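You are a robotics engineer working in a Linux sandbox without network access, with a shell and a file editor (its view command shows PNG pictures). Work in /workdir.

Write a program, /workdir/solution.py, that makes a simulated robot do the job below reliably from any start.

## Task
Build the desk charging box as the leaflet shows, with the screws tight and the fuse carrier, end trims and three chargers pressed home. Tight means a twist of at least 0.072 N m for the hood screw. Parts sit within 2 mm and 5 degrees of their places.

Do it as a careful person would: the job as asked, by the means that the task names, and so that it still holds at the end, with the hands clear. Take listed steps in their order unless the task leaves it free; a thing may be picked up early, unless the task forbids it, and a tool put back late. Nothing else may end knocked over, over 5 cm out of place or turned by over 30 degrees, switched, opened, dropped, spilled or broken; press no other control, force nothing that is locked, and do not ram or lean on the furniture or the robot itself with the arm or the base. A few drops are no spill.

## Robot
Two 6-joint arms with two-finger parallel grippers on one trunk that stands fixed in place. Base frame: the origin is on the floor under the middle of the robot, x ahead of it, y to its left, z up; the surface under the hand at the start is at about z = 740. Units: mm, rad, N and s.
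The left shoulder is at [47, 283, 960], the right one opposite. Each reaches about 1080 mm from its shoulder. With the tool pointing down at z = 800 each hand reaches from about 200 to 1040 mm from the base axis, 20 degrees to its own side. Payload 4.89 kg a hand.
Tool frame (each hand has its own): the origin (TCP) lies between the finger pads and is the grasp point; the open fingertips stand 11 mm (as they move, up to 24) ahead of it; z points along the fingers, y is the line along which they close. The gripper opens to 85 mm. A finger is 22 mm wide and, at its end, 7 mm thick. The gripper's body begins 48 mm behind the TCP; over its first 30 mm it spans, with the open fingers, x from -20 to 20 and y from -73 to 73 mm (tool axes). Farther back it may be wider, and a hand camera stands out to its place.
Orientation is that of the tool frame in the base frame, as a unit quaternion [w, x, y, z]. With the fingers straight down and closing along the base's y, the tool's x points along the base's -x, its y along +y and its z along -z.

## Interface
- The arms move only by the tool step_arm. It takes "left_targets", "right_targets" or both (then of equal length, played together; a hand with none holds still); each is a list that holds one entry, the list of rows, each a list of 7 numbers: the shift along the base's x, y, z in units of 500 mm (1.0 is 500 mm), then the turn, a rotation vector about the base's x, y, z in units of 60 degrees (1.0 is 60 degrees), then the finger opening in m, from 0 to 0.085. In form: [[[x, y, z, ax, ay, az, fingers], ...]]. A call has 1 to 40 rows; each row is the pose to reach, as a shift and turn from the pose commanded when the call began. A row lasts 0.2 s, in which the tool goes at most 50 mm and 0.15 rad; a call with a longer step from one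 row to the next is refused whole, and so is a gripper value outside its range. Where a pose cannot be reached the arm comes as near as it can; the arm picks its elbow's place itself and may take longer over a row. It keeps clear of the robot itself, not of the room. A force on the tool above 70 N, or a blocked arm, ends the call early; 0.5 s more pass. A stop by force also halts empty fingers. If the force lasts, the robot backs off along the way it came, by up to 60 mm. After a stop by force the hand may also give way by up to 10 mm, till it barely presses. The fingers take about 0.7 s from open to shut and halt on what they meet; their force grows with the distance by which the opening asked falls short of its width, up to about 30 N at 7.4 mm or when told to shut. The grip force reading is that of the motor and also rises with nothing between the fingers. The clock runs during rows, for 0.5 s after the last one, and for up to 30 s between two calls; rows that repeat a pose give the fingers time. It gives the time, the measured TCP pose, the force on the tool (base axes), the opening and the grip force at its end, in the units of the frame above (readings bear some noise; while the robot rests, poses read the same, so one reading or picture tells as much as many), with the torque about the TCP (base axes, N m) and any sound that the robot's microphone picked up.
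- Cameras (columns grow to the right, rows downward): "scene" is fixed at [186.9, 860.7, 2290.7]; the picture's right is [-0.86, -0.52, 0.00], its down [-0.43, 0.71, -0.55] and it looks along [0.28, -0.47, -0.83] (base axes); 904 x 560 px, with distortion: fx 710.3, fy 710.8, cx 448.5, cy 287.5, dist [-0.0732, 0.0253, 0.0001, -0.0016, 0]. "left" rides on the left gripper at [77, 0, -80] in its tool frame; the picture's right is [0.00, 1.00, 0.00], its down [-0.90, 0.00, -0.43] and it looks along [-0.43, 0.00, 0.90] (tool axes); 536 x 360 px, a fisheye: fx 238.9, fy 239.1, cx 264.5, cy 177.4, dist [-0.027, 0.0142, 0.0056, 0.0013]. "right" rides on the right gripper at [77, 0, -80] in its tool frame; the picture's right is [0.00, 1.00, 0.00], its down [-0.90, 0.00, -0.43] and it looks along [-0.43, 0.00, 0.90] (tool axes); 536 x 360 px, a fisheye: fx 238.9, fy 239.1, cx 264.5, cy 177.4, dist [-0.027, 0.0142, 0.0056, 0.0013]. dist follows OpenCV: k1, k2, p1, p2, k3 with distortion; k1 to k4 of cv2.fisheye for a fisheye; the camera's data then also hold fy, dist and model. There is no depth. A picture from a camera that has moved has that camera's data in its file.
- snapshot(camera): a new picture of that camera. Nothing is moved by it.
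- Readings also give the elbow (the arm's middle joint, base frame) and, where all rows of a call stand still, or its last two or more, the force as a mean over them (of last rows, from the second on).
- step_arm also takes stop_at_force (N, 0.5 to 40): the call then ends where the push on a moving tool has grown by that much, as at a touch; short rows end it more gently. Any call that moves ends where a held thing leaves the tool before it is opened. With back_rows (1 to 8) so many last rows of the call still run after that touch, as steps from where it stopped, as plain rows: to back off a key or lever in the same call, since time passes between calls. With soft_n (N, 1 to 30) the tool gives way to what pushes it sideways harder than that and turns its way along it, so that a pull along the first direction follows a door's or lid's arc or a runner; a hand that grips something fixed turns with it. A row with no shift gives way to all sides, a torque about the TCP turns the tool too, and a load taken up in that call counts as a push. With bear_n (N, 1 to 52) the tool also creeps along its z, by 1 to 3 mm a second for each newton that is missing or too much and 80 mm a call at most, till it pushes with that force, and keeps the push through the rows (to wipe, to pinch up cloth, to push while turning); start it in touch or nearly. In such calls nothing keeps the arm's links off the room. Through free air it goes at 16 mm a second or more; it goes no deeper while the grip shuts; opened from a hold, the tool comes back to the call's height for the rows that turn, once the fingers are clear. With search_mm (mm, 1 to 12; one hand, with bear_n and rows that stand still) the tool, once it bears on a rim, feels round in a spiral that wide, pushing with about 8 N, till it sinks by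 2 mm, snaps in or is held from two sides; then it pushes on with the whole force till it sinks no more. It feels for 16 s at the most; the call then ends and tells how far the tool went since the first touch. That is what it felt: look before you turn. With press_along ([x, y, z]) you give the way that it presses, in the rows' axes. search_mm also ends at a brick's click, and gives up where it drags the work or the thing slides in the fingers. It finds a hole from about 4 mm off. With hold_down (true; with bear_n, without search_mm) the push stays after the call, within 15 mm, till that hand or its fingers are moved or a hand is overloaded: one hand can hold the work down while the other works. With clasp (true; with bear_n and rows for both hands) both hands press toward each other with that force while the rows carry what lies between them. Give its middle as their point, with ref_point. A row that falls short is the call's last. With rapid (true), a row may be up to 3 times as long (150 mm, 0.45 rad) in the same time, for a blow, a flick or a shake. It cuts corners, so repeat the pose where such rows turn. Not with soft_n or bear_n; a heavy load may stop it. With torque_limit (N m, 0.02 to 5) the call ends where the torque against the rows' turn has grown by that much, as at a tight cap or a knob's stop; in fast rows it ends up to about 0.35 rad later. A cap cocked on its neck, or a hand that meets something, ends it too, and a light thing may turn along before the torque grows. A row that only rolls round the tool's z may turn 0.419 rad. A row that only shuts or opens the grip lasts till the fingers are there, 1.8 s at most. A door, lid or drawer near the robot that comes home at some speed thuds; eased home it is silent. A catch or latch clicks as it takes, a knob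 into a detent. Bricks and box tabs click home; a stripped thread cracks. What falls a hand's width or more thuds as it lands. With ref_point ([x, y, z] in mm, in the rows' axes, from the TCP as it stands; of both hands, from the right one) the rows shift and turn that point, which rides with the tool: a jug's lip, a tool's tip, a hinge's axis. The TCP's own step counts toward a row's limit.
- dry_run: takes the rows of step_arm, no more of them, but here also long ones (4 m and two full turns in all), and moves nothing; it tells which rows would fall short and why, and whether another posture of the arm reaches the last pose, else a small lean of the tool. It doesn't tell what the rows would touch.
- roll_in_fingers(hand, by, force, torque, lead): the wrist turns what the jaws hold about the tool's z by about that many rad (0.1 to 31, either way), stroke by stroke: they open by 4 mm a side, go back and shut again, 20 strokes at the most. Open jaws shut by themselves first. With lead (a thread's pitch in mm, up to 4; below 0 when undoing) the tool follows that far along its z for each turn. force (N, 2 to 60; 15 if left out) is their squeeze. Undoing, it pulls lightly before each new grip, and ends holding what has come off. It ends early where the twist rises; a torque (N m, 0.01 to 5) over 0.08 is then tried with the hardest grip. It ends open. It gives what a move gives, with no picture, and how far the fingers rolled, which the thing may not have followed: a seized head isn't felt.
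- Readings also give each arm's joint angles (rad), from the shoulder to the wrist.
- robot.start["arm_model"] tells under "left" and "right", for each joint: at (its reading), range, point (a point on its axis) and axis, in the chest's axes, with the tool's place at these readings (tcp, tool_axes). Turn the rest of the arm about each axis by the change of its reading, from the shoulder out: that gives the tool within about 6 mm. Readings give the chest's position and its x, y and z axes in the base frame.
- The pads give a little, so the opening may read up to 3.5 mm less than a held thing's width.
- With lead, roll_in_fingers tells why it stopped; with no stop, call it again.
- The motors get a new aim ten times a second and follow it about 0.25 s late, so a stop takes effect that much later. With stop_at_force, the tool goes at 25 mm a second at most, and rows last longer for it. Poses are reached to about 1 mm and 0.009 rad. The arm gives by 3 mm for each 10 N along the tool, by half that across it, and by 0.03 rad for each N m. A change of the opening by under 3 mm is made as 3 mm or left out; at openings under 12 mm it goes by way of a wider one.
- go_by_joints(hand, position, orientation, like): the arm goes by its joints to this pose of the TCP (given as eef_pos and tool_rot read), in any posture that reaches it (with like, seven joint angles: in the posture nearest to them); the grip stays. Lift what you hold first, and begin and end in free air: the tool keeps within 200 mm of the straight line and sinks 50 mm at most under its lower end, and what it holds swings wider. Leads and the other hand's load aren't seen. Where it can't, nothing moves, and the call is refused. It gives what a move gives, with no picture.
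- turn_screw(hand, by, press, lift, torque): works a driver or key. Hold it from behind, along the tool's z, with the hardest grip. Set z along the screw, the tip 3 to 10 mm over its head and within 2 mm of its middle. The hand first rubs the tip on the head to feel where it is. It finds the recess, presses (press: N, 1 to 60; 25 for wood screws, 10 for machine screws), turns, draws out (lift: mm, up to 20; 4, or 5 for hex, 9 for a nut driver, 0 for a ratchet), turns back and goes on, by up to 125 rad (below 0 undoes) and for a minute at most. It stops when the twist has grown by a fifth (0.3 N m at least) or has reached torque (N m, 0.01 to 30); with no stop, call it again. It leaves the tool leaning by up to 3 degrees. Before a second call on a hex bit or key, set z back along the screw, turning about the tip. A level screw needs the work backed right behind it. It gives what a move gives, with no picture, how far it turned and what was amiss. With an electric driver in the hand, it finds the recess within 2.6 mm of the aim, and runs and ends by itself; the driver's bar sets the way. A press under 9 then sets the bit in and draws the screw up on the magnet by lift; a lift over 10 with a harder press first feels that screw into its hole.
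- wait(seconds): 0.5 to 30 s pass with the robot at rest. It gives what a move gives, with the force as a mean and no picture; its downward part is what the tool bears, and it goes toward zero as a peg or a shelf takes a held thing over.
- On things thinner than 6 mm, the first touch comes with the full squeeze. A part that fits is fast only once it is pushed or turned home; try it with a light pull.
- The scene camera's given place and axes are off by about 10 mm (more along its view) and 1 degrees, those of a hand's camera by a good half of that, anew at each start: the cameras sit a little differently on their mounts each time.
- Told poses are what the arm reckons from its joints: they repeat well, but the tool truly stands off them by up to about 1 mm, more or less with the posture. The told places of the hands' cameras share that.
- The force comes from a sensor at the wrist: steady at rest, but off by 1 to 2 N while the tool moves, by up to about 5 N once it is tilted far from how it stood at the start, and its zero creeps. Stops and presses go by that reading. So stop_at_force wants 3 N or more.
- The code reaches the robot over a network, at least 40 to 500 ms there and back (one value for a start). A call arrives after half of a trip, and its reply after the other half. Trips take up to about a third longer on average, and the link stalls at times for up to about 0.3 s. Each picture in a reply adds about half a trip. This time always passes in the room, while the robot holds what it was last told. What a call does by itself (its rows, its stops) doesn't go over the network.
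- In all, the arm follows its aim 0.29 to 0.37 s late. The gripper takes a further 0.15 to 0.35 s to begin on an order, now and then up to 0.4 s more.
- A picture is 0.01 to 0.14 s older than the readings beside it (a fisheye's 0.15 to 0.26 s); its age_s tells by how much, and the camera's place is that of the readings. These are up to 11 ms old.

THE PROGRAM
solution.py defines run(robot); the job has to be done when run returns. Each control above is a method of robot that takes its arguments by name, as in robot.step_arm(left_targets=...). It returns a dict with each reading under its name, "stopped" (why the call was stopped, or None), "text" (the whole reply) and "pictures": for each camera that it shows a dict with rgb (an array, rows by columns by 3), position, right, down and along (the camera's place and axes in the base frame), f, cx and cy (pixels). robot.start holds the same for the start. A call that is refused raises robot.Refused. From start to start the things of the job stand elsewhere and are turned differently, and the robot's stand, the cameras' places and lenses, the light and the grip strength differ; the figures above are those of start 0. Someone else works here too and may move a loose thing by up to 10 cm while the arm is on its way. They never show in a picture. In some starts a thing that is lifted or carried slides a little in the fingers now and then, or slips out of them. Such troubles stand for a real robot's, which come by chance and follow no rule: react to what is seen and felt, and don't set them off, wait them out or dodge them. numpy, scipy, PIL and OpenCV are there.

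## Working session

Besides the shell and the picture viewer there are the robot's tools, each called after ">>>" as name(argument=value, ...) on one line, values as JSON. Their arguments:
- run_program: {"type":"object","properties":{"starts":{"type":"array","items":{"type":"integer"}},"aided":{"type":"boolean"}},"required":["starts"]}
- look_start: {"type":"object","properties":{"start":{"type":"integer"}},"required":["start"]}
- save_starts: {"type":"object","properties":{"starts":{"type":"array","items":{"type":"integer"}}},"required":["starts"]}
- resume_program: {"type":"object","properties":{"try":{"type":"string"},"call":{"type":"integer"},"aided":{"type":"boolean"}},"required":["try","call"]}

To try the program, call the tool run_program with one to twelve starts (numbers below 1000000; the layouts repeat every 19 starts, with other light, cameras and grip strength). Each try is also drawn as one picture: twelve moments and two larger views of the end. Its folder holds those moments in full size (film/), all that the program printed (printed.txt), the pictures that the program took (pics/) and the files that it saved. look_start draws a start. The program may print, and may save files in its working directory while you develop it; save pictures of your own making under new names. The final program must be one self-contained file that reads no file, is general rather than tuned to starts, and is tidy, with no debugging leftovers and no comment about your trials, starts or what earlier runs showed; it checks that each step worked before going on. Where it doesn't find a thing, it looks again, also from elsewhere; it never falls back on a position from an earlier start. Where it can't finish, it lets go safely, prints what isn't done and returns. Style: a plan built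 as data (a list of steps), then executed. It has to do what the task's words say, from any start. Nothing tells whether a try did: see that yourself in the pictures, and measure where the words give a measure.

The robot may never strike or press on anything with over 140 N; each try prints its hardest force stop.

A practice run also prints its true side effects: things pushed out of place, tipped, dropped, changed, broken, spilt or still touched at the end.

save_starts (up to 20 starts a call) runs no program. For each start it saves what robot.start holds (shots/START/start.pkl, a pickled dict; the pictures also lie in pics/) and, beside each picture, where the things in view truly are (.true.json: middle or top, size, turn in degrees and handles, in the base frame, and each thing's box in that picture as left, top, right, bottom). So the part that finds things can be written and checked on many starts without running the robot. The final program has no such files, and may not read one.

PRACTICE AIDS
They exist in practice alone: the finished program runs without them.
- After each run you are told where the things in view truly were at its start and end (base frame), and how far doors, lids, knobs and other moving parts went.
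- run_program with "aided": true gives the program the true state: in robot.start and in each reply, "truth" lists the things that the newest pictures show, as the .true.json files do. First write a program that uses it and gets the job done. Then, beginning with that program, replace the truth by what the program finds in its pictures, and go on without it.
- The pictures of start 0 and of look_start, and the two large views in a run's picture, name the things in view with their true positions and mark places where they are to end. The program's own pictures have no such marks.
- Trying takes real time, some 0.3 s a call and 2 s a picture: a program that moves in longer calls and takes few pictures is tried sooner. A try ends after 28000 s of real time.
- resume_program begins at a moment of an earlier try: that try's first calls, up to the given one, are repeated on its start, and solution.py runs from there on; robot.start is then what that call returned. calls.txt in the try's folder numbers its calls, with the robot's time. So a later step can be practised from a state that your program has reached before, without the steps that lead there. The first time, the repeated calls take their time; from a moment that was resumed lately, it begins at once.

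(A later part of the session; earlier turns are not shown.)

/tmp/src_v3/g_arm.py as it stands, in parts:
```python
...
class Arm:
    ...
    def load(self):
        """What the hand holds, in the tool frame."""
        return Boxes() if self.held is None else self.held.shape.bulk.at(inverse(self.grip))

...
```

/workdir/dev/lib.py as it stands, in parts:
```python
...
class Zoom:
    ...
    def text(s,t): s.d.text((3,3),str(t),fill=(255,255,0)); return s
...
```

```bash
cd /workdir; cat src/j_eyes.py src/j_finder.py
```

```text
# ---------------------------------------------------------------- measuring things

ON_TABLE = (5, 5, 0.1, 0.0005, 0.0005, 0.05)
CLEARLY = 0.55  # the support that is asked where a mistake is likely


def trusted(kind):
    """The support from which a thing counts as seen."""
    return 0.7 if kind == "screw" else 0.4


@functools.cache
def assembly(members):
    return Shape.joined([(SHAPES[kind], offset) for kind, offset in members])


def ways_round(shape, place, count):
    """So many ways to turn a shape on its spot."""
    pivot = shift(*carry(place, shape.middle * (0, 0, 1)))
    return [about(pivot, turn(Z, 360 * k / count)) @ place for k in range(count)]


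def best_way_round(shape, place, views, others, slack, count):
    ways = [refine(shape, way, views, others, slack) for way in ways_round(shape, place, count)]
    return max(((support(shape, way, views, others), way) for way in ways), key=lambda pair: pair[0])


def at_rest(shape, score, place, views, others):
    """Lays a shape that is nearly level quite flat, if the views show it about as well that way."""
    up = place[:3, abs(place[2, :3]).argmax()]
    up = up * np.sign(up[2])
    if up[2] < np.cos(0.14):
        return score, place
    level = about(shift(*carry(place, shape.middle)), pose(Rotation.from_rotvec(np.cross(up, Z)).as_matrix())) @ place
    sinks = [ground - shape.bulk.at(level).bottom() for ground in (TABLE, BOARD)]
    trials = [(moved(level, sink * Z), LYING) for sink in sinks if abs(sink) < 1.6]
    for trial, slack in [*trials, (level, (5, 5, 5, 1e-4, 1e-4, 0.5))]:
        trial = refine(shape, trial, views, others, slack, reaches=(3, 2, 1.5))
        if support(shape, trial, views, others) > 0.92 * score:
            return support(shape, trial, views, others), trial
    return score, place


def if_better(shape, score, place, views, others):
    """Lets a long shape rise, lean and roll, if the views show it clearly better that way."""
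    free, leans = (score, place), np.degrees(steps(9, 3) / shape.radius)
    for axis, angles in ((Y, leans), (X, steps(45, 15)), (Y, leans)):
        pivot = flat(*carry(free[1], shape.middle), heading(free[1]))
        moves = displacements(pivot, [0], steps(6, 2), steps(6, 2), axis, angles)
        free = hunt(shape, free[1], views, others, moves, (5, 5, 5, 0.05, 0.05, 0.05), loyalty=1.1)
    free = at_rest(shape, *free, views, others)
    return free if free[0] > 1.2 * score else (score, place)


def bar_at_rest(shape, place, views, others):
    """Support and pose of a bar near a pose: on an edge or on a side, level or with one end raised."""
    along, aside = place[:3, 0], unit(np.cross(Z, place[:3, 0]))
    upright = pose(np.column_stack([along, aside, np.cross(along, aside)]), carry(place, shape.middle))
    core, trials = shape.middle + np.outer(steps(120, 20), X), [(0.0, place)]
    for roll in range(0, 360, 90):
        way = upright @ turn(X, roll) @ shift(*-shape.middle)
        for leans, reach in ((steps(4.5, 1.5), 9), ([0], 12)):
            pivot = flat(*carry(way, shape.middle), heading(way))
            moves = displacements(pivot, [0], steps(reach, 1.5), steps(reach, 1.5), Y, leans)
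            score, way = hunt(shape, way, views, others, moves, (5, 5, 5, 1e-3, 0.05, 0.05), pivot)
        score, way = at_rest(shape, score, way, views, others)
        if np.median(others.distances(carry(way, core)).min(1)) > 0:
            trials.append((score, way))
    score, place = max(trials, key=lambda pair: pair[0])
    moves = displacements(place, steps(12, 1.5), [0], [0])
    return hunt(shape, place, views, others, moves, (20, 0.5, 0.5, 1e-3, 0.01, 0.01), place) if score else (0.0, place)


def copper(kind, place, views, others=None):
    """Above 0 if a bar's top edge is coppery (redder than green or blue, yellower than brown); 0 if it is hidden."""
    hues = []
    for view in views:
        along = np.sign(carry(inverse(place), view.eye)[0]) * np.arange(30, 110)
        line = carry(place, grid(along, steps(0.75, 0.25), [SHAPES[kind].high[2] + 0.1]).reshape(-1, 3))
        seen = view.sees(line, others)
        if seen.mean() > 0.3:
            red, yellow = -np.diff(np.log(view.colours(line[seen]).mean(0) + 0.04))
            hues.append(yellow - red + 0.03 if kind == "brown bar" else red + 0.15)
    log("  copper", np.round(hues, 2))
    return np.mean(hues or [0.0])


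def bar_way_up(kind, place, views, others):
    """A bar's pose, turned over if the views show its copper on the opposite edge."""
    def evidence(way):
        return copper(kind, way, [view for view in views if unit(carry(inverse(way), view.eye)[1:])[1] > 0.45], others)

    return max(place, place @ upside_down(kind), key=evidence)


def trim_way_up(place, views, others):
    """A trim's pose, turned over if the views call for it: its top is plain, and its underside has pockets."""
    plainness = 0.0
    for (way, sign), view in itertools.product(((place, 1), (place @ TRIM_OVER, -1)), views):
        face = carry(way, grid(steps(7.5, 0.75), steps(23, 0.75), [12.2]).reshape(-1, 3))
        seen = view.sees(face, others)
        if unit(view.eye - face.mean(0)) @ way[:3, 2] > 0.4 and seen.mean() > 0.7:
            light = view.colours(face).mean(1).reshape(21, -1).astype(np.float32) + 0.01
            grooves = 1 - light / cv2.morphologyEx(light, cv2.MORPH_CLOSE, np.ones((7, 7)))
            plainness += sign * (0.25 - np.percentile(grooves.ravel()[seen], 90))
    return place @ TRIM_OVER if plainness < 0 else place


def nudges(place, reach, step=1.5, degrees=2):
    return displacements(shift(*place[:3, 3]), steps(reach, step), steps(reach, step), [0], Z, steps(degrees, 2))


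class Eyes(Cell):
    """Measures things from close by."""

    def fitted(self):
        return [thing for thing in self.things if thing.seat is not None]

    def box_shape(self):
        members = [(thing.kind, tuple(thing.seat[:3, 3])) for thing in self.fitted() if thing.kind != "screw"]
        return assembly((("foot", (0, 0, 0)), *members))

    def place_box(self, place):
        self.one("foot").place = place
        for thing in self.fitted():
            thing.place = place @ thing.seat

    def measure_box(self, views, others=None):
        """Fits the foot and all that is on it to the views. Tells whether they show it about where it was."""
        foot = self.one("foot")
        along = np.clip(carry(inverse(foot.place), np.mean([view.tool[:3, 3] for view in views], axis=0))[0], -140, 140)
        others = Boxes.union([others or Boxes(), self.screens(foot, *self.fitted())])
        score, place = hunt(self.box_shape(), foot.place, views, others, nudges(foot.place @ shift(along), 9), ON_TABLE)
        log("  box %.2f" % score, rel(foot.place, place))
        if score > trusted("foot"):
            self.place_box(place)
        return score > trusted("foot")

    def see_box(self, views, others=None):
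        if not self.measure_box(views, others):
            self.one("foot").doubtful = True
            raise Trouble("the box does not show where it was")

    def adjust(self, thing, views, others, slack, reach=6.0):
        """Support and pose of a thing that lies within a few mm of where it is thought to be."""
        if thing.kind == "screw":
            return fit_screw(thing.place, glints(thing.centre, 14, views, others), slack, blurs=(2, 1.2, 0.5, 0.1))
        moves = displacements(shift(*thing.centre), *[steps(min(reach, 2 * free), 1.5) for free in slack[:3]])
        return hunt(thing.shape, thing.place, views, others, moves, slack, loyalty=1.25)

    def recognise(self, kind, point, views, others):
        """Support and pose of a small part near a point, in whatever attitude."""
        if kind == "screw":
            return search_screw(point, views, others)
        found = search(SHAPES[kind], point, views, others)
        centre = carry(found[1], SHAPES[kind].middle)
        if np.linalg.norm(centre - point) > 7:
            found = max(found, search(SHAPES[kind], centre, views, others), key=lambda pair: pair[0])
        score, place = at_rest(SHAPES[kind], *found, views, others)
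        if kind == "trim":
            place = trim_way_up(place @ TRIM_OVER if tilt(place) > 95 else place, views, others)
        return score, place

    def over_foot(self, thing):
        foot = self.one("foot")
        return (abs(carry(inverse(foot.place), thing.centre)) < foot.shape.high)[:2].all()

    def in_lane(self, bar, views, others):
        """Support and pose of a bar that has dropped into a free lane. It may lean there: the fingers right it."""
        foot, shape, trials = self.one("foot").place, bar.shape, []
        taken = [thing.seat[1, 3] for thing in self.fitted() if thing.kind in BARS]
        for lane, lean in itertools.product([lane for lane in LANES.values() if lane not in taken], steps(48, 8)):
            place = foot @ shift(BAR_MIDDLE, lane, FLOOR + 3.3) @ turn(X, lean) @ shift(z=-3)
            place = refine(shape, place, views, others, (1, 0.3, 0.3, 0.02, 1e-3, 1e-3), foot, (2, 1.5))
            trials.append((support(shape, place, views, others), carry(inverse(foot) @ place, shape.middle)))
        score, (x, y, _) = max(trials, key=lambda pair: pair[0])
        log("  lane %.2f" % score, round(x, 1), round(y, 1))
        return score, foot @ shift(x, y, FLOOR)

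    def buried(self, point, *without):
        """Tells whether a point lies well inside something else, where the middle of a loose part cannot be."""
        return self.screens(*without).distances(point).min() < -2.5

    def close_views(self, thing, arm=None):
        if thing.shape.radius < 80:
            distance = 125 if thing.kind == "screw" else 115 + 1.1 * thing.shape.radius
            return self.look_round(thing.centre, 2, distance, arm)
        if thing.kind == "driver":
            return self.look_round(carry(thing.place, 130 * Z), 2, 230, arm)
        ends = [carry(thing.place, thing.shape.middle + side * 0.5 * thing.shape.high[0] * X) for side in SIDES]
        views, nearest = [], arm or self.watchers(thing.centre)[0]
        along = np.linspace(-1.2, 1.2, 9)[:, None] * thing.place[:3, 0]
        avoid = Z + along
        for end in sorted(ends, key=lambda end: np.linalg.norm(end - nearest.tool[:3, 3])):
            views.append(self.look(end, 190, end + avoid, arm))
            avoid = np.r_[avoid, unit(views[-1].eye - end) + along]
        return views

    def examine_bar(self, bar, views):
        """Support and pose of a bar. One that may have tumbled is looked at from more sides."""
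        others, foot, dropped_in = self.screens(bar), self.one("foot"), self.over_foot(bar)
        score, place = hunt(bar.shape, bar.place, views, others, nudges(shift(*bar.centre), 9), LYING)
        if score > trusted(bar.kind) and tilt(place) < 3 and abs(place[2, 3] - FORKS) < 1 and not dropped_in:
            return score, place
        views = views + self.look_round(bar.centre, 2, 170)
        if dropped_in:
            foot.doubtful |= not self.measure_box(views)
            others = self.screens(bar)
        score, place = bar_at_rest(bar.shape, place, views, others)
        log("  free %.2f" % score, rel(foot.place, place))
        lane = self.in_lane(bar, views, others) if dropped_in else (0.0, None)
        return lane if lane[0] > 0.8 * score else (score, bar_way_up(bar.kind, place, views, others))

    def examine(self, thing):
        """Finds out exactly how a thing lies. Tells whether it is still there."""
        views, shape, others = self.close_views(thing), thing.shape, self.screens(thing)
        if thing.kind == "foot":
            thing.doubtful = not self.measure_box(views)
            return not thing.doubtful
        if thing.kind in BARS:
            score, place = self.examine_bar(thing, views)
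        elif thing.kind == "screw":
            score, place = self.recognise("screw", thing.centre, views, others)
        elif shape.radius < 50:
            kept = hunt(shape, thing.place, views, others, nudges(shift(*thing.centre), 9), FREE)
            fresh = self.recognise(thing.kind, thing.centre, views, others)
            score, place = max(fresh, at_rest(shape, *kept, views, others), key=lambda pair: pair[0])
            if thing.kind == "trim":
                turned_over = place[:3, 2] @ thing.place[:3, 2] < -0.7
                place = trim_way_up(place @ TRIM_OVER if turned_over else place, views, others)
            if self.buried(carry(place, shape.middle), thing) or (thing.misses and score < CLEARLY):
                score = 0.0
        else:
            place = hunt(shape, thing.place, views, others, nudges(shift(*thing.centre), 9), LYING)[1]
            score, place = best_way_round(shape, place, views, others, LYING, 2 // len(shape.twins))
            if score < 0.5:
                score, place = if_better(shape, score, place, views, others)
        log("examine", thing.kind, "%.2f" % score, desc(place))
        seen = score > trusted(thing.kind) * (0.9 ** self.troubles if thing.kind in BARS else 1)
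        if seen:
            thing.place, thing.doubtful = place, False
        return seen

    def confirm(self, thing, view):
        """Checks from the hand that is about to take a thing that it is still there."""
        others, slack = self.screens(thing), (2, 2, 0.5, 0.01, 0.01, 0.05)
        if thing.kind in BARS and self.over_foot(thing):
            return
        if thing.kind in BARS:
            sideways = 0.05, 2, 0.05, 1e-3, 1e-3, 0.02
            place = refine(thing.shape, thing.place, [view], others, sideways, thing.place, (3, 2, 1.5))
            score = support(thing.shape, place, [view], others)
        else:
            score, place = self.adjust(thing, [view], others, slack)
        log("  confirm %.2f" % score, rel(thing.place, place))
        if score < trusted(thing.kind) * 0.85 ** (1 + self.troubles):
            raise thing.missed(f"the {thing.kind} does not show where it was")
        thing.place = place


# ---------------------------------------------------------------- searching the table

# The small parts in the order of the search: their colour, their size, and the heights of their tops.
FAMILIES = ((("fuse block",), "orange", 40, (766, 778)), (("usb",), "blue", 40, (778, 790)),
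            (("switch", "trim"), "black", 36, (752, 764, 788)), (("fuse carrier",), "red", 20, (752, 764)),
            (("socket", "charger"), "white", 45, (780, 795)), (("screw",), "brass", 10, (745, 756, 766)))
LARGE = ("foot", "hood", *BARS, *BOARDS, "stand")
TABLE_DEPTH, TABLE_WIDTH = 800, 1300

# Where furniture and tall things may stand as long as the table has not been seen.
UNSEEN = Boxes.spanning([(500, 2000, -900, 900, TABLE, 966), (890, 2000, -900, 900, TABLE, 1100),
                         (0, 2000, -900, -565, 0, 2000)])


def rests(kind):
    """The ways in which a large thing may rest, the usual one first."""
    if kind == "driver":
        return [shift(z=ground + 21) @ turn(Y, 90) @ turn(Z, roll) @ shift(z=-170)
                for ground in (TABLE, BOARD) for roll in range(0, 360, 90)]
    if kind not in PARTS:
        return [shift(z=TABLE)]
    rolls = (0, 90, -90, 180) if kind == "hood" else (0, 90)
    grounds = (BOARD, TABLE) if kind == "hood" else (FORKS, BOARD, TABLE, TABLE + RIBS)
    return [shift(z=ground - SHAPES[kind].bulk.at(turn(X, roll)).bottom()) @ turn(X, roll)
            for roll in rolls for ground in grounds]


class Finder(Eyes):
    """Surveys the table and finds things again that have gone astray."""

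    surveyed = False

    def sweep(self, stagger=0):
        """Wide pictures of the whole table from high above."""
        views = []
        for arm, outer, inner in ((self.right, -400, -130), (self.left, 470, 170)):
            stations = (630, outer, 0), (780, outer, -15), (780, inner, -15), (630, inner, 0)
            for x, y, pitch in stations if arm.held is None else ():
                arm.asked = OPEN
                with contextlib.suppress(NoWay):
                    self.go(arm, shift(x - stagger, y + arm.sign * stagger, 1010) @ turn(Y, pitch) @ DOWN)
                    views.append(self.picture(arm))
        return views

    def look_over(self, points, distance):
        views = []
        for point in points:
            with contextlib.suppress(NoWay):
                views.append(self.look(point, distance))
        return views

    def calibrate(self, views):
        """Finds how each camera sits on its hand and how it shows grey. Gives the views put right."""
        for arm in self.arms:
            pictures = [view.picture for view in views if view.arm is arm]
            arm.mount = find_mount(pictures or [self.robot.start["pictures"][arm.name]])
            arm.white = table_grey([view for view in views if view.arm is arm] or views)
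        return [View(view.picture, view.tool, view.arm.mount, view.arm.white, view.screens) for view in views]

    def survey(self, _step=None):
        """Finds the furniture and every part."""
        self.room = Boxes.union([TABLE_TOP, UNSEEN])
        for thing in self.things:
            thing.lost = True
        views = self.calibrate(self.sweep(self.rng.choice((40, 70)) * (self.troubles > 0)))
        chart = Chart(views, shift(), (380, 1150), (-700, 720))
        for kind in LARGE:
            self.find_large(self.one(kind), chart)
        self.find_driver(views)
        if any(self.one(kind).lost for kind in (*BOARDS, "stand", "driver")):
            raise Trouble("the boards and the driver's stand do not all show")
        self.find_room(views)
        tray = self.one("tray").place
        views += self.look_over(carry(tray, [(-60, -70, 12), (-60, 70, 12), (50, 70, 12), (50, -70, 12)]), 215)
        self.find(self.things, views)
        self.surveyed = True

    def find_driver(self, views):
        """Looks for the driver in its stand."""
        driver, stand = self.one("driver"), self.one("stand")
        score, place = best_way_round(driver.shape, stand.place, views, self.screens(driver),
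                                      (5, 5, 2, 0.02, 0.02, 0.5), 8)
        log("driver %.2f" % score, desc(place))
        if score > trusted("driver"):
            driver.place, driver.lost, driver.doubtful = place, False, True

    def find_room(self, views):
        """Finds the leaflet behind the bars, and the walls by the dark creases at their feet."""
        leaflet, board = self.one("leaflet"), self.one("bar board").place
        board = board @ (HALF_TURN if board[0, 0] < 0 else shift())
        foot = board @ shift(SHAPES["bar board"].high[0])
        score, leaflet.place = hunt(leaflet.shape, foot @ turn(Y, LEAFLET_LEAN), views, self.screens(),
                                    nudges(foot, 48, 4, 4), (10, 10, 0.01, 1e-4, 1e-4, 0.1))
        log("leaflet %.2f" % score, desc(leaflet.place))
        if score < trusted("leaflet"):
            raise Trouble("the leaflet does not show")
        leaflet.lost = False
        frame = flat(*leaflet.place[:2, 3], 0, heading(leaflet.place))
        tray = carry(inverse(frame), self.one("tray").centre)[1]
        walls = []
        for axis, xs, ys in ((0, (100, 400), (-600, 600)), (1, (-450, 100), (tray - 500, tray - 170))):
            chart = Chart(views, frame, xs, ys)
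            chart.cover(self.obstacles().grown(8).only(np.arange(len(self.obstacles())) >= len(self.room)))
            walls.append(chart.crease(axis))
        log("walls", walls)
        behind, right = walls[0] or 130, walls[1] or tray - 230
        self.room = Boxes.union([TABLE_TOP, Boxes.spanning([(behind, 600, -1500, 1500, 0, 2000),
                                                            (-1500, 600, right - 300, right, 0, 2000)]).at(frame)])
        self.table = frame, (behind - TABLE_DEPTH + 20, behind - 30), (right + 50, right + TABLE_WIDTH - 25)

    def find_large(self, thing, chart):
        shape = self.box_shape() if thing.kind == "foot" else thing.shape
        others, allowed = self.screens(thing, *self.fitted() * (thing.kind == "foot")), 1.0
        wooden = [other.shape.bulk.at(other.place).only([0]) for other in self.lying(thing) if other.kind in BOARDS]
        if wooden and "wood" in shape.colours:
            distances = Boxes.union(wooden).distances(chart.plane + (TABLE + 5) * Z).min(1)
            allowed = (distances > 20).reshape(chart.plane.shape[:2])
        chart.cover(Boxes())
        best = 0.0, None
        for rest in rests(thing.kind):
            place = chart.scan(shape, rest, allowed)[1]
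            reach, ways = 75 if thing.kind in BOARDS else 15, 4 if thing.kind == "tray" else 2 // len(shape.twins)
            for way in ways_round(shape, place, ways):
                moves = nudges(shift(*place[:3, 3]), reach, 2.5, 2 + 4 * (shape.radius < 90))
                best = max(best, hunt(shape, way, chart.views, others, moves, LYING), key=lambda pair: pair[0])
            if best[0] > 0:
                moves = nudges(best[1], 7.5, 1.5, 2 + 10 * (shape.radius < 90))
                best = hunt(shape, best[1], chart.views, others, moves, LYING)
            log("large", thing.kind, "%.2f" % best[0], desc(best[1]))
            if best[0] > trusted(thing.kind) and not self.surveyed:
                break
        if best[0] > 0.15:
            thing.place, thing.lost, thing.doubtful = best[1], False, True
            self.place_box(self.one("foot").place)

    def ground(self, point):
        """The height of what a thing would rest on at this point."""
        heights = np.arange(TABLE - 1, TABLE + 90, 2.0)
        inside = self.obstacles().distances(point * (1, 1, 0) + heights[:, None] * Z).min(1) < 0
        return heights[inside].max() + 1

    def identify(self, wanted, point, least=0.0):
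        """Looks closely at a spot of the table for one of these small parts."""
        kinds = sorted({thing.kind for thing in wanted if thing.lost})
        points = [point + (self.ground(point) + min(SHAPES[kind].high - SHAPES[kind].low) / 2) * Z for kind in kinds]
        with contextlib.suppress(NoWay):
            views = self.look_round(points[0], 2, 125 if "screw" in kinds else 155)
            found = [(*self.recognise(kind, point, views, self.screens()), kind) for kind, point in zip(kinds, points)]
            score, place, kind = max(found, key=lambda item: item[0])
            log("small", *["%s %.2f" % (k, s) for s, _, k in found], desc(place))
            shape = SHAPES[kind]
            centre, alike = carry(place, shape.middle), [t for t in self.lying() if t.kind in {w.kind for w in wanted}]
            is_new = all(np.linalg.norm(t.centre - centre) > shape.radius / 2 for t in alike)
            exposed = carry(place, 14 * Z) if kind == "screw" else centre
            if score > max(least, trusted(kind)) and is_new and not self.buried(exposed):
                thing = next(thing for thing in wanted if thing.lost and thing.kind == kind)
                thing.place, thing.lost, thing.doubtful = place, False, False

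    def find_small(self, wanted, chart, colour, size, heights, anywhere):
        """Looks closely at the likeliest spots of the chart until these parts, all of one colour, are found."""
        tried = []
        while any(thing.lost for thing in wanted) and len(tried) < len(wanted) + 3:
            known = [t for t in self.lying()
                     if t.kind not in BOARDS and (not anywhere or {colour, "grey"} & {*t.shape.colours})]
            known = [t for t in known if not (anywhere and t.kind == "hood" and colour not in ("white", "black"))]
            chart.cover(Boxes.union([t.shape.bulk.at(t.place).grown(4) for t in known]))
            point = chart.blob(colour, size, (*heights, *(np.add(heights, 40) if anywhere else ())), tried)
            if point is None:
                return
            tried.append(point)
            self.identify(wanted, point)

    def find_on_box(self, thing, least):
        """Looks for a small part all along the box, where the charts do not tell it from what is fitted."""
        spots = carry(self.one("foot").place, grid(np.arange(-165, 181, 31), [0], [0]).reshape(-1, 3)) * (1, 1, 0)
        for spot in sorted([thing.centre * (1, 1, 0), *spots], key=lambda spot: np.linalg.norm(spot - thing.centre)):
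            if thing.lost:
                self.identify([thing], spot, least)

    def charts(self, views):
        """Ever more thorough looks at the table, beginning with the given views."""
        frame, xs, ys = self.table
        yield Chart(views, *self.table, 2.5), False
        yield Chart(views, *self.table, 2.5), True
        yield Chart(self.sweep(55), *self.table, 2.5), False
        rows = [grid(np.linspace(xs[0] + 130, xs[1] - 110, 4)[::way], [y], [TABLE])
                for y, way in zip(np.linspace(ys[0] + 80, ys[1] - 80, 7), SIDES * 4)]
        views = self.look_over(carry(frame, np.reshape(rows, (-1, 3))), 250)
        yield Chart(views, *self.table, 2.5), False
        yield Chart(views, *self.table, 2.5), True

    def find(self, wanted, views):
        for count, (chart, anywhere) in enumerate(self.charts(views)):
            for thing in wanted:
                if thing.lost and thing.kind == "driver":
                    self.find_driver(chart.views)
                if thing.lost and thing.kind in (*LARGE, "driver") and not anywhere:
                    self.find_large(thing, chart)
            for kinds, colour, size, heights in FAMILIES:
                family = [thing for thing in wanted if thing.kind in kinds]
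                self.find_small(family, chart, colour, size, heights, anywhere)
            if anywhere and self.surveyed and wanted[0].shape.radius < 50:
                self.find_on_box(wanted[0], CLEARLY if count < 2 else 0.0)
            missing = [thing.kind for thing in wanted if thing.lost]
            if not missing:
                return
        raise Trouble("not found: " + ", ".join(missing))

    def locate(self, thing):
        """Makes sure of where a thing is, and searches for it if it has gone astray."""
        if thing.lost or (thing.doubtful and (thing.misses > 2 or not self.examine(thing))):
            thing.lost, thing.misses = True, 0
            log("searching", thing.kind)
            near = np.array([*thing.centre[:2], TABLE + 20])
            self.find([thing], self.look_round(near, 3, 260))
            if thing.doubtful and not self.examine(thing):
                thing.lost = True
                raise Trouble(f"the {thing.kind} does not show clearly")
```

```bash
cd /workdir; cat src/i_cell.py src/p_plan.py
```

```text
# ---------------------------------------------------------------- the work place

CLEAR_HEIGHT = TABLE + 72   # above any loose part
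TABLE_TOP = Boxes.spanning([(0, 2000, -1500, 1500, TABLE - 100, TABLE)])


@dataclass(eq=False)
class Thing:
    kind: str
    place: np.ndarray = field(default_factory=shift)
    seat: np.ndarray = None     # its pose on the foot, once it is fitted
    lost: bool = True
    doubtful: bool = True       # it wants a close look before it is taken
    fast: bool = False          # it is pressed home, or screwed tight
    misses: int = 0             # how often it was not where it seemed to be

    @property
    def shape(self):
        return SHAPES[self.kind]

    @property
    def centre(self):
        return carry(self.place, self.shape.middle)

    def missed(self, why):
        """Notes that the thing could not be taken where it seemed to be. Gives the trouble to raise."""
        self.doubtful, self.misses = True, self.misses + 1
        return Trouble(why)


class Cell:
    """Both arms, what is known of the things round them, and safe ways to move and to look."""

    def __init__(self, robot):
        self.robot = robot
        self.left, self.right = self.arms = Arm(robot, "left"), Arm(robot, "right")
        self.things = [Thing(kind) for kind in SHAPES for _ in range(COUNTS.get(kind, 1))]
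        self.table = None           # a frame, and the ranges of x and y that the table's top covers in it
        self.troubles = 0           # how often the present step has failed
        self.rng = np.random.default_rng(0)
        self.room = TABLE_TOP

    def other(self, arm):
        return self.right if arm is self.left else self.left

    def holder(self, thing):
        return next((arm for arm in self.arms if arm.held is thing), None)

    def all(self, kind):
        return [thing for thing in self.things if thing.kind == kind]

    def one(self, kind):
        return self.all(kind)[0]

    def lying(self, *without):
        return [thing for thing in self.things if thing not in (*without, self.left.held, self.right.held)
                and not thing.lost and not (thing.seat is not None and self.one("foot").lost)]

    def obstacles(self, *without):
        return Boxes.union([self.room, *[t.shape.bulk.at(t.place) for t in self.lying(*without)]])

    def screens(self, *without):
        """What may hide a thing from a camera."""
        return Boxes.union([t.shape.boxes.at(t.place) for t in self.lying(*without)])

    def posture_fits(self, arm, tool, obstacles, margin=10.0):
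        joints = arm.solve(tool)
        return joints is not None and arm.links(joints).clearance(obstacles, margin + 1) > margin

    # ---- moving

    def home(self, arm):
        return shift(400, 420 if arm is self.left else -320, 1220) @ DOWN

    def raised(self, arm, tool, height):
        """The pose at this height, drawn in toward the shoulder as far as reach demands."""
        lifted = moved(tool, Z * max(0.0, height - tool[2, 3]))
        inward = unit((arm.base - tool[:3, 3]) * (1, 1, 0))
        for distance in range(0, 200, 20):
            joints = arm.solve(moved(lifted, distance * inward))
            if joints is not None:
                return joints
        return None

    def routes(self, arm, goal):
        yield []
        home = arm.solve(self.home(arm))
        for through_home, height in itertools.product((False, True), (850, 890, 940, 1000, 1070, 1140)):
            first, last = self.raised(arm, arm.tool, height), self.raised(arm, goal, height)
            if through_home:
                yield [first, home, last]
            else:
                yield from ([first], [last], [first, last])
        for distance, aside, height in itertools.product((0, 50), (70 * Y, -100 * X, -200 * X), (900, 1020, 1120)):
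            first, last = (self.raised(arm, moved(back(tool, distance), aside), height) for tool in (arm.tool, goal))
            yield [arm.solve(back(arm.tool, distance)), first, last, arm.solve(back(goal, distance))]

    def route(self, arm, goal, margin):
        """Rows of a way to the goal that keeps clear of everything, or None."""
        start, end = arm.solve(arm.tool), arm.solve(goal)
        start = arm.joints if start is None else start
        if end is None:
            return None
        obstacles = Boxes.union([self.obstacles(), self.other(arm).body()])
        hand = Boxes.union([hand_boxes(arm.opening), arm.load()])
        if arm.held is None:
            hand = Boxes.union([hand, finger_boxes(arm.asked)])

        def room(joints):
            return Boxes.union([hand.at(arm.forward(joints)), arm.links(joints)]).clearance(obstacles, margin)

        ends = [(arm.forward(joints), room(joints) - 1.5, hand.at(arm.forward(joints)).bottom() - 8)
                for joints in (start, end)]

        def is_clear(joints):
            tool = arm.forward(joints)
            floor = min(CLEAR_HEIGHT, *[low + 0.6 * np.hypot(*(tool - at)[:2, 3]) for at, _, low in ends])
            return (hand.at(tool).bottom() >= floor
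                    and room(joints) >= min(margin, *[free + 0.12 * sum(gap(tool, at)) for at, free, _ in ends]))

        for vias in self.routes(arm, goal):
            if any(via is None for via in vias):
                continue
            stops = [start, *vias, end]
            legs = [arm.sweep(a, b) for a, b in zip(stops, stops[1:])]
            rows = [start, *itertools.chain(*legs)]
            if all(is_clear(a + (b - a) * share) for share in (1, 0.33, 0.67) for a, b in zip(rows, rows[1:])):
                return [arm.forward(joints) for leg in legs for joints in (*leg, leg[-1])]
        return None

    def park(self, arm):
        if gap(arm.tool, self.home(arm))[0] > 20:
            self.go(arm, self.home(arm), alone=False)

    def go(self, arm, goal, alone=True):
        if alone:
            self.park(self.other(arm))
        for _ in range(3):
            rows = self.route(arm, goal, 20.0) or self.route(arm, goal, 7.0)
            if rows is None:
                raise NoWay(f"no clear way for the {arm.name} arm")
            stopped = arm.send([*arm.line(arm.tool, rows[0])[:-1], *rows])
            if stopped and "force" in stopped:
                raise Trouble(f"the {arm.name} arm met something on its way")
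            if gap(arm.tool, goal)[0] < 4 and gap(arm.tool, goal)[1] < 2:
                return
        if "robot's body" in arm.text and gap(arm.tool, goal)[0] < 60:
            arm.barred.append(arm.solve(goal))
        raise Trouble(f"the {arm.name} arm does not get to its goal")

    # ---- looking

    def picture(self, arm):
        picture = self.robot.snapshot(camera=arm.name)["pictures"][arm.name]
        axes = Rotation.from_matrix(np.column_stack([picture[key] for key in ("right", "down", "along")])).as_matrix()
        tool = pose(axes @ MOUNT[:3, :3].T, arm.tool[:3, 3])
        other = self.other(arm)
        screens = Boxes.union([gripper_boxes(arm.opening).grown(0.7).at(tool),
                               hand_boxes(other.opening).grown(1.5).at(other.tool), other.links(other.joints)])
        view = View(picture, tool, arm.mount, arm.white, screens)
        view.arm, view.picture = arm, picture
        return view

    def outlooks(self, arm, point, distance, avoid=()):
        """Tool poses that show a point well from about this distance, the handiest first."""
        obstacles = Boxes.union([self.obstacles(), self.other(arm).body().grown(10)])
        screens = Boxes.union([self.room, self.screens(), self.other(arm).body()])
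        screens = screens.only(screens.distances(point)[0] > 12)
        hand = Boxes.union([hand_boxes(max(arm.opening, arm.asked)), finger_boxes(0), arm.load()])
        sight = arm.mount[:3, :3] @ unit((0, -0.16, 1))
        ring = point + 22 * np.array([X, Y, -X, -Y, 0 * Z])
        floor = CLEAR_HEIGHT if any(thing.lost and thing.kind != "screw" for thing in self.things) else TABLE
        trials = []
        for yaw, pitch, stretch in itertools.product(range(0, 360, 30), (0, 15, -15, -30), (1, 1.3)):
            tool = turn(Z, yaw) @ turn(Y, pitch) @ DOWN
            eye = point - tool[:3, :3] @ sight * distance * stretch
            tool[:3, 3] = eye - tool[:3, :3] @ arm.mount[:3, 3]
            joints = arm.solve(tool)
            if joints is None:
                continue
            apart = min([np.degrees(np.arccos(np.clip(unit(eye - point) @ unit(seen - point), -1, 1)))
                         for seen in avoid] + [45])
            effort = abs(joints - arm.joints) @ (0.6, 0.3, 0.2, 0.3, 0.3, 0.25)
            hidden = screens.hide(eye, ring).mean()
            cost = effort + (45 - apart) / 14 + 3 * (stretch - 1) + abs(pitch + 8) / 60 + 3 * hidden
            trials.append((cost + min(self.troubles, 2) * self.rng.random(), tool, joints))
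        for _, tool, joints in sorted(trials, key=lambda trial: trial[0]):
            body = Boxes.union([hand.at(tool), arm.links(joints)])
            if body.clearance(obstacles, 15) > 12 and hand.at(tool).bottom() > floor:
                yield tool

    def watchers(self, point):
        """The hands in the order in which they are asked to look at a point: free ones first, then the nearer."""
        return sorted(self.arms, key=lambda arm: 1000 * (arm.held is not None) + np.linalg.norm(point - arm.base)
                      - 60 * (gap(arm.tool, self.home(arm))[0] > 20))

    def look(self, point, distance=155.0, avoid=(), arm=None, alone=True):
        for arm in [arm] if arm else self.watchers(point):
            if arm.held is None:
                arm.asked = OPEN
            if alone:
                self.park(self.other(arm))
            for tool in itertools.islice(self.outlooks(arm, np.asarray(point, float), distance, avoid), 6):
                if self.route(arm, tool, 7.0):
                    self.go(arm, tool, alone)
                    view = self.picture(arm)
                    view.screens = Boxes.union([view.screens, arm.load().at(view.tool)])
                    return view
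        raise NoWay("there is no place to look from")

    def look_round(self, point, count=2, distance=155.0, arm=None):
        views = []
        while len(views) < count:
            views.append(self.look(point, distance, [view.eye for view in views], arm))
            arm = views[-1].arm
        return views


# ---------------------------------------------------------------- the plan

@dataclass(frozen=True)
class Step:
    action: str
    kind: str = ""
    seat: tuple = None      # the part's place in the foot's frame
    depth: float = 0.0      # how far the part goes in on its way to the seat
    mate: str = ""          # the part that takes it, if that is not the foot
    push_fit: bool = False

    def __str__(self):
        return f"{self.action.replace('_', ' ')} {self.kind}".strip()


def pushed_home(kind, seat, depth, mate):
    return [Step(action, kind, seat, depth, mate, True) for action in ("fit", "press")]


SCREW_SEATS = [(x, 15 * side, HOOD_TOP - SCREW_HOME) for x in POSTS for side in SIDES]
PLAN = [
    Step("survey"),
    *[Step(action, colour + " bar", (BAR_MIDDLE, lane, FLOOR), 7)
      for colour, lane in LANES.items() for action in ("fit", "press")],
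    Step("fit", "fuse block", (FUSE_BAY, 0, FLOOR), 7),
    *pushed_home("fuse carrier", (FUSE_BAY, 0, 21.7), 12.3, "fuse block"),
    *[Step("fit", kind, (x, 0, FLOOR), 20) for kind, x in zip(("switch", "socket", "socket", "socket", "usb"), BAYS)],
    Step("fit", "hood", (9.3, 0, FLOOR), 45),
    *[Step("start", "screw", seat) for seat in SCREW_SEATS],
    *[Step("tighten", "screw", seat) for seat in SCREW_SEATS],
    Step("stow_driver"),
    *[step for x in POSTS for step in pushed_home("trim", (x, 0, HOOD_TOP), 7, "hood")],
    *[step for x in BAYS[1:4] for step in pushed_home("charger", (x, 0, 29), 20, "socket")],
]
TRIES = 10


class Builder(Screwer):
    """Works through the plan, always at the first step that is not done."""

    def is_done(self, step):
        if step.action == "survey":
            return self.surveyed
        if step.action == "stow_driver":
            return self.driver_stowed()
        thing = self.seated(step)
        return thing is not None and (thing.fast or step.action in ("fit", "start"))

    def recover(self):
        """Gets the hands out of the work, and finds what has gone astray."""
        reply = self.robot.wait(seconds=0.5)
        for arm in self.arms:
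            arm.read(reply)
            with contextlib.suppress(Trouble):
                arm.check_fingers()
            low = Boxes.union([hand_boxes(arm.opening), arm.load()]).at(arm.tool).bottom()
            if low < CLEAR_HEIGHT + 10:
                self.lift(arm, CLEAR_HEIGHT + 20 - low)
        for thing in self.lying() + [thing for thing in self.things if thing.lost] if self.surveyed else ():
            small_and_loose = thing.kind in PARTS and thing.seat is None and thing.shape.radius < 50
            if thing.lost or (thing.doubtful and small_and_loose):
                self.locate(thing)

    def build(self, plan):
        """Gives the steps that could not be done."""
        failures, shaken = collections.Counter(), False
        while left := [step for step in plan if not self.is_done(step)]:
            step = left[0]
            self.troubles = failures[step]
            if self.troubles == TRIES:
                break
            try:
                log("STEP", step, step.seat, self.troubles)
                if shaken:
                    self.recover()
                shaken = False
                getattr(self, step.action)(step)
                log_done(self, step)
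            except (Trouble, ValueError, self.robot.Refused) as trouble:
                log(_tb.format_exc()) if isinstance(trouble, ValueError) else None
                print(f"{step}: {trouble}")
                log("TROUBLE", step, trouble)
                failures[step], shaken = failures[step] + 1, True
        return left

    def finish(self):
        """Lets go of whatever is still held and takes the hands out of the way."""
        last = [functools.partial(action, arm) for action in (self.put_down, self.park) for arm in self.arms]
        for action in (self.free_hands, self.free_hands, *last):
            with contextlib.suppress(Trouble, ValueError, self.robot.Refused):
                action()


def run(robot):
    builder = Builder(robot)
    left = builder.build(PLAN)
    builder.finish()
    print("Not done: " + ", ".join(map(str, left)) if left else "The charging box is built.")
```

```bash
cd /workdir; python3 - <<'E'
import json,glob,os
import numpy as np
fs=sorted(glob.glob('runs/046_start145/pics/*.json'))
for f in fs[-50:]:
    d=json.load(open(f))
    print(os.path.basename(f), np.round(d['position']), np.round(d['along'],2))
E
sed -n 440,475p runs/046_start145/calls.txt; ls runs/046_start145
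```

```text
399_right.json [ 566. -187.  888.] [-0.32  0.56 -0.76]
401_right.json [ 508. -202.  923.] [ 0.1   0.42 -0.9 ]
410_left.json [667. 323. 930.] [ 0.04  0.43 -0.9 ]
418_left.json [669. 323. 900.] [ 0.05  0.43 -0.9 ]
422_left.json [558.  -5. 914.] [-0.11 -0.41 -0.91]
425_left.json [558.  -4. 884.] [-0.11 -0.42 -0.9 ]
433_right.json [ 499. -106.  917.] [ 0.37  0.21 -0.9 ]
436_right.json [621. -75. 900.] [-0.65 -0.   -0.76]
440_left.json [754. 470. 930.] [ 0.23 -0.36 -0.9 ]
447_left.json [755. 470. 900.] [ 0.23 -0.37 -0.9 ]
450_left.json [ 534. -104.  916.] [ 0.1   0.42 -0.9 ]
455_left.json [ 533. -104.  884.] [ 0.1   0.42 -0.9 ]
463_left.json [552. -70. 916.] [ 0.    0.43 -0.9 ]
465_left.json [442. -31. 876.] [ 0.82  0.01 -0.57]
467_left.json [775. 172. 930.] [ 0.04  0.43 -0.9 ]
472_left.json [775. 173. 900.] [ 0.04  0.43 -0.9 ]
476_left.json [583.  96. 916.] [-0.11 -0.42 -0.9 ]
481_left.json [583.  94. 885.] [-0.1  -0.41 -0.9 ]
487_left.json [562. 130. 876.] [-0.   -0.82 -0.57]
489_left.json [454.  19. 874.] [ 0.83 -0.   -0.56]
493_right.json [ 429. -452.  810.] [ 0.41 -0.88 -0.23]
497_right.json [ 448. -516.  860.] [ 0.42 -0.71 -0.56]
501_right.json [ 560. -512.  861.] [-0.41 -0.71 -0.57]
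503_right.json [ 503. -474.  976.] [ 0.   -0.65 -0.76]
506_right.json [ 512. -624. 1016.] [ 0.    0.18 -0.98]
509_right.json [ 342. -522.  933.] [ 0.71 -0.41 -0.57]
512_right.json [ 922. -355.  948.] [ 0.22 -0.37 -0.9 ]
515_right.json [ 961. -510.  927.] [ 0.    0.65 -0.76]
517_right.json [1000. -523.  949.] [-0.22  0.37 -0.9 ]
521_right.json [ 960. -367.  927.] [-0.   -0.65 -0.76]
525_right.json [ 932. -297.  927.] [ 0.33 -0.56 -0.76]
527_right.json [ 899. -442.  927.] [ 0.57  0.32 -0.76]
529_right.json [ 891. -464.  926.] [ 0.65  0.   -0.76]
531_right.json [ 939. -367.  926.] [ 0.33 -0.57 -0.76]
535_right.json [ 373. -455.  927.] [-0.32 -0.56 -0.76]
537_right.json [ 263. -554.  949.] [ 0.43 -0.   -0.9 ]
540_right.json [ 373. -526.  927.] [-0.32 -0.56 -0.76]
543_right.json [ 329. -630.  958.] [ 0.    0.18 -0.98]
546_right.json [ 506. -626.  958.] [-0.1   0.16 -0.98]
549_right.json [ 492. -473.  894.] [-0.   -0.82 -0.57]
551_right.json [ 532. -492.  892.] [ 0.41 -0.72 -0.56]
553_right.json [ 678. -488.  894.] [-0.41 -0.71 -0.57]
555_right.json [ 530. -449.  812.] [ 0.5  -0.85 -0.19]
559_right.json [ 540. -467.  909.] [ 0.41 -0.72 -0.57]
563_right.json [ 621. -600.  928.] [-0.    0.18 -0.98]
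566_right.json [ 544. -475.  976.] [ 0.32 -0.57 -0.76]
568_right.json [ 708. -427.  933.] [-0.41 -0.72 -0.57]
570_right.json [ 612. -403.  933.] [-0.01 -0.82 -0.57]
572_right.json [ 737. -471.  894.] [ 0.   -0.82 -0.57]
574_right.json [ 665. -491.  894.] [ 0.41 -0.72 -0.56]
440 1065.4 s snapshot
441 1069.6 s step_arm
442 1069.7 s snapshot
443 1076.7 s step_arm
444 1081.6 s step_arm
445 1083.6 s step_arm
446 1083.7 s snapshot
447 1084.9 s wait
448 1086.7 s step_arm
449 1089.1 s step_arm
450 1089.2 s snapshot
451 1094.3 s step_arm
452 1099.2 s step_arm
453 1099.2 s snapshot
454 1107.1 s step_arm
455 1107.2 s snapshot
456 1112.2 s step_arm
457 1114.1 s step_arm
458 1114.2 s snapshot
459 1119.4 s step_arm
460 1122.5 s step_arm
461 1122.6 s snapshot
462 1129.9 s step_arm
463 1134.2 s step_arm
464 1134.3 s snapshot
465 1139.6 s step_arm
466 1141.2 s step_arm
467 1141.3 s snapshot
468 1149.3 s step_arm
469 1149.4 s snapshot
470 1154.9 s step_arm
471 1159.5 s step_arm
472 1159.5 s snapshot
473 1170.7 s step_arm
474 1175.5 s step_arm
475 1176.6 s step_arm
calls.txt
film
film.png
pics
printed.txt
solution.py
```

```bash
cd /workdir; python3 - <<'E'
import json,glob,os
import numpy as np
from PIL import Image, ImageDraw
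fs=sorted(glob.glob('runs/046_start145/pics/*.json'))
for f in fs[:62]:
    d=json.load(open(f))
    p=np.array(d['position']);a=np.array(d['along'])
    t=(765-p[2])/a[2]
    print(os.path.basename(f), np.round(p), np.round(a,2), np.round(p+t*a)[:2])
names=['493','497','501','503','549','551','555','559','572']
W,H=536,360
im=Image.new('RGB',(W*3,H*3))
for i,n in enumerate(names):
    p=Image.open(f'runs/046_start145/pics/{n}_right.png').convert('RGB')
    ImageDraw.Draw(p).text((5,5),n,fill=(255,255,0))
    im.paste(p,((i%3)*W,(i//3)*H))
im.save('pics/a.png')
E
```

```text
000_left.json [ 462.  156. 1064.] [ 0.43  0.   -0.9 ] [604. 156.]
000_right.json [ 485. -356. 1104.] [ 0.43  0.   -0.9 ] [ 646. -356.]
000_scene.json [-370. 1368. 2338.] [ 0.45 -0.6  -0.67] [690. -39.]
003_right.json [ 552. -400. 1090.] [ 0.43  0.   -0.9 ] [ 707. -399.]
008_right.json [ 684. -399. 1068.] [ 0.65 -0.   -0.76] [ 943. -400.]
010_right.json [ 683. -129. 1068.] [ 0.65  0.   -0.76] [ 942. -128.]
012_right.json [ 552. -129. 1091.] [ 0.43 -0.   -0.9 ] [ 708. -130.]
016_left.json [ 553.  471. 1090.] [ 0.43  0.   -0.9 ] [707. 471.]
018_left.json [ 685.  470. 1066.] [ 0.65  0.   -0.76] [943. 472.]
021_left.json [ 685.  170. 1067.] [ 0.65 -0.   -0.76] [941. 169.]
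023_left.json [ 552.  170. 1089.] [ 0.43 -0.   -0.9 ] [709. 170.]
027_right.json [ 540. -434.  953.] [ 0.43  0.01 -0.9 ] [ 629. -433.]
030_right.json [ 539. -294.  954.] [ 0.43 -0.   -0.9 ] [ 628. -294.]
032_right.json [ 599. -292.  929.] [ 0.65 -0.   -0.76] [ 740. -293.]
034_right.json [ 600. -433.  929.] [ 0.65 -0.   -0.76] [ 741. -433.]
038_left.json [633. 502. 870.] [-0.41 -0.71 -0.57] [557. 370.]
041_left.json [524. 500. 870.] [ 0.41 -0.71 -0.57] [601. 367.]
044_left.json [642. 322. 902.] [-0.   -0.65 -0.76] [641. 205.]
048_left.json [625. 208. 918.] [ 0.21  0.37 -0.9 ] [660. 271.]
052_right.json [ 604. -399.  919.] [ 0.42  0.01 -0.91] [ 676. -398.]
056_right.json [ 722. -431.  901.] [-0.56  0.32 -0.76] [ 621. -374.]
059_right.json [ 731. -314.  901.] [-0.56  0.33 -0.76] [ 629. -255.]
061_right.json [ 621. -350.  902.] [ 0.32  0.56 -0.76] [ 679. -249.]
065_left.json [644. 408. 920.] [ 0.43  0.   -0.9 ] [717. 409.]
069_left.json [751. 451. 904.] [-0.56 -0.33 -0.76] [647. 391.]
072_left.json [648. 300. 928.] [-0.56 -0.32 -0.76] [529. 231.]
074_left.json [509. 334. 927.] [ 0.32 -0.57 -0.76] [578. 212.]
077_left.json [741. 315. 903.] [ 0.32 -0.56 -0.76] [799. 214.]
079_left.json [715. 209. 904.] [ 0.56  0.32 -0.76] [818. 268.]
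082_left.json [733. 369. 904.] [ 0.56  0.32 -0.76] [836. 428.]
084_left.json [759. 475. 903.] [ 0.33 -0.56 -0.76] [818. 374.]
087_left.json [719. 352. 904.] [ 0.   -0.65 -0.76] [719. 235.]
090_left.json [702. 239. 919.] [ 0.21  0.37 -0.9 ] [738. 302.]
094_right.json [ 685. -362.  917.] [ 0.43 -0.   -0.9 ] [ 757. -362.]
098_right.json [ 776. -427.  900.] [-0.32  0.56 -0.76] [ 719. -327.]
101_right.json [ 770. -497.  900.] [-0.33  0.56 -0.76] [ 711. -397.]
103_right.json [ 656. -473.  900.] [ 0.56  0.33 -0.76] [ 756. -415.]
106_right.json [ 662. -335.  901.] [ 0.56  0.32 -0.76] [ 761. -278.]
108_right.json [ 776. -360.  900.] [-0.33  0.56 -0.76] [ 718. -260.]
112_left.json [582. 127. 951.] [ 0.37 -0.22 -0.9 ] [659.  83.]
115_left.json [732. 104. 930.] [-0.65 -0.   -0.76] [592. 104.]
118_left.json [734. 142. 931.] [-0.65 -0.   -0.76] [592. 142.]
121_left.json [584. 166. 950.] [ 0.37 -0.22 -0.9 ] [661. 121.]
123_left.json [574.  92. 951.] [ 0.37 -0.21 -0.9 ] [651.  49.]
127_left.json [725.  69. 930.] [-0.65  0.   -0.76] [583.  69.]
132_right.json [ 503. -351.  898.] [ 0.65 -0.   -0.76] [ 616. -351.]
134_right.json [ 594. -434.  898.] [ 0.    0.65 -0.76] [ 594. -320.]
138_left.json [685. 295. 918.] [ 0.37 -0.22 -0.9 ] [748. 258.]
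141_left.json [760. 208. 903.] [-0.32  0.57 -0.76] [702. 311.]
143_left.json [630.  -2. 930.] [-0.    0.65 -0.76] [629. 139.]
147_left.json [599. 146. 951.] [ 0.21 -0.38 -0.9 ] [643.  68.]
149_left.json [603. 198. 951.] [ 0.21 -0.37 -0.9 ] [647. 122.]
152_left.json [634.  51. 930.] [ 0.    0.65 -0.76] [634. 192.]
155_left.json [624.  10. 952.] [-0.01  0.43 -0.9 ] [623.  99.]
158_left.json [568. 152. 929.] [ 0.32 -0.56 -0.76] [638.  30.]
160_left.json [639. 280. 903.] [ 0.56 -0.32 -0.76] [741. 222.]
162_left.json [668. 174. 903.] [ 0.33  0.56 -0.76] [727. 276.]
165_left.json [568.  59. 898.] [ 0.32  0.57 -0.76] [625. 158.]
167_left.json [672.  90. 898.] [-0.56  0.33 -0.76] [574. 147.]
171_right.json [ 554. -490.  894.] [-0.41 -0.71 -0.57] [ 459. -652.]
174_right.json [ 408. -494.  894.] [ 0.41 -0.71 -0.57] [ 500. -655.]
176_right.json [ 535. -239.  837.] [ 0.71 -0.41 -0.56] [ 626. -291.]
```

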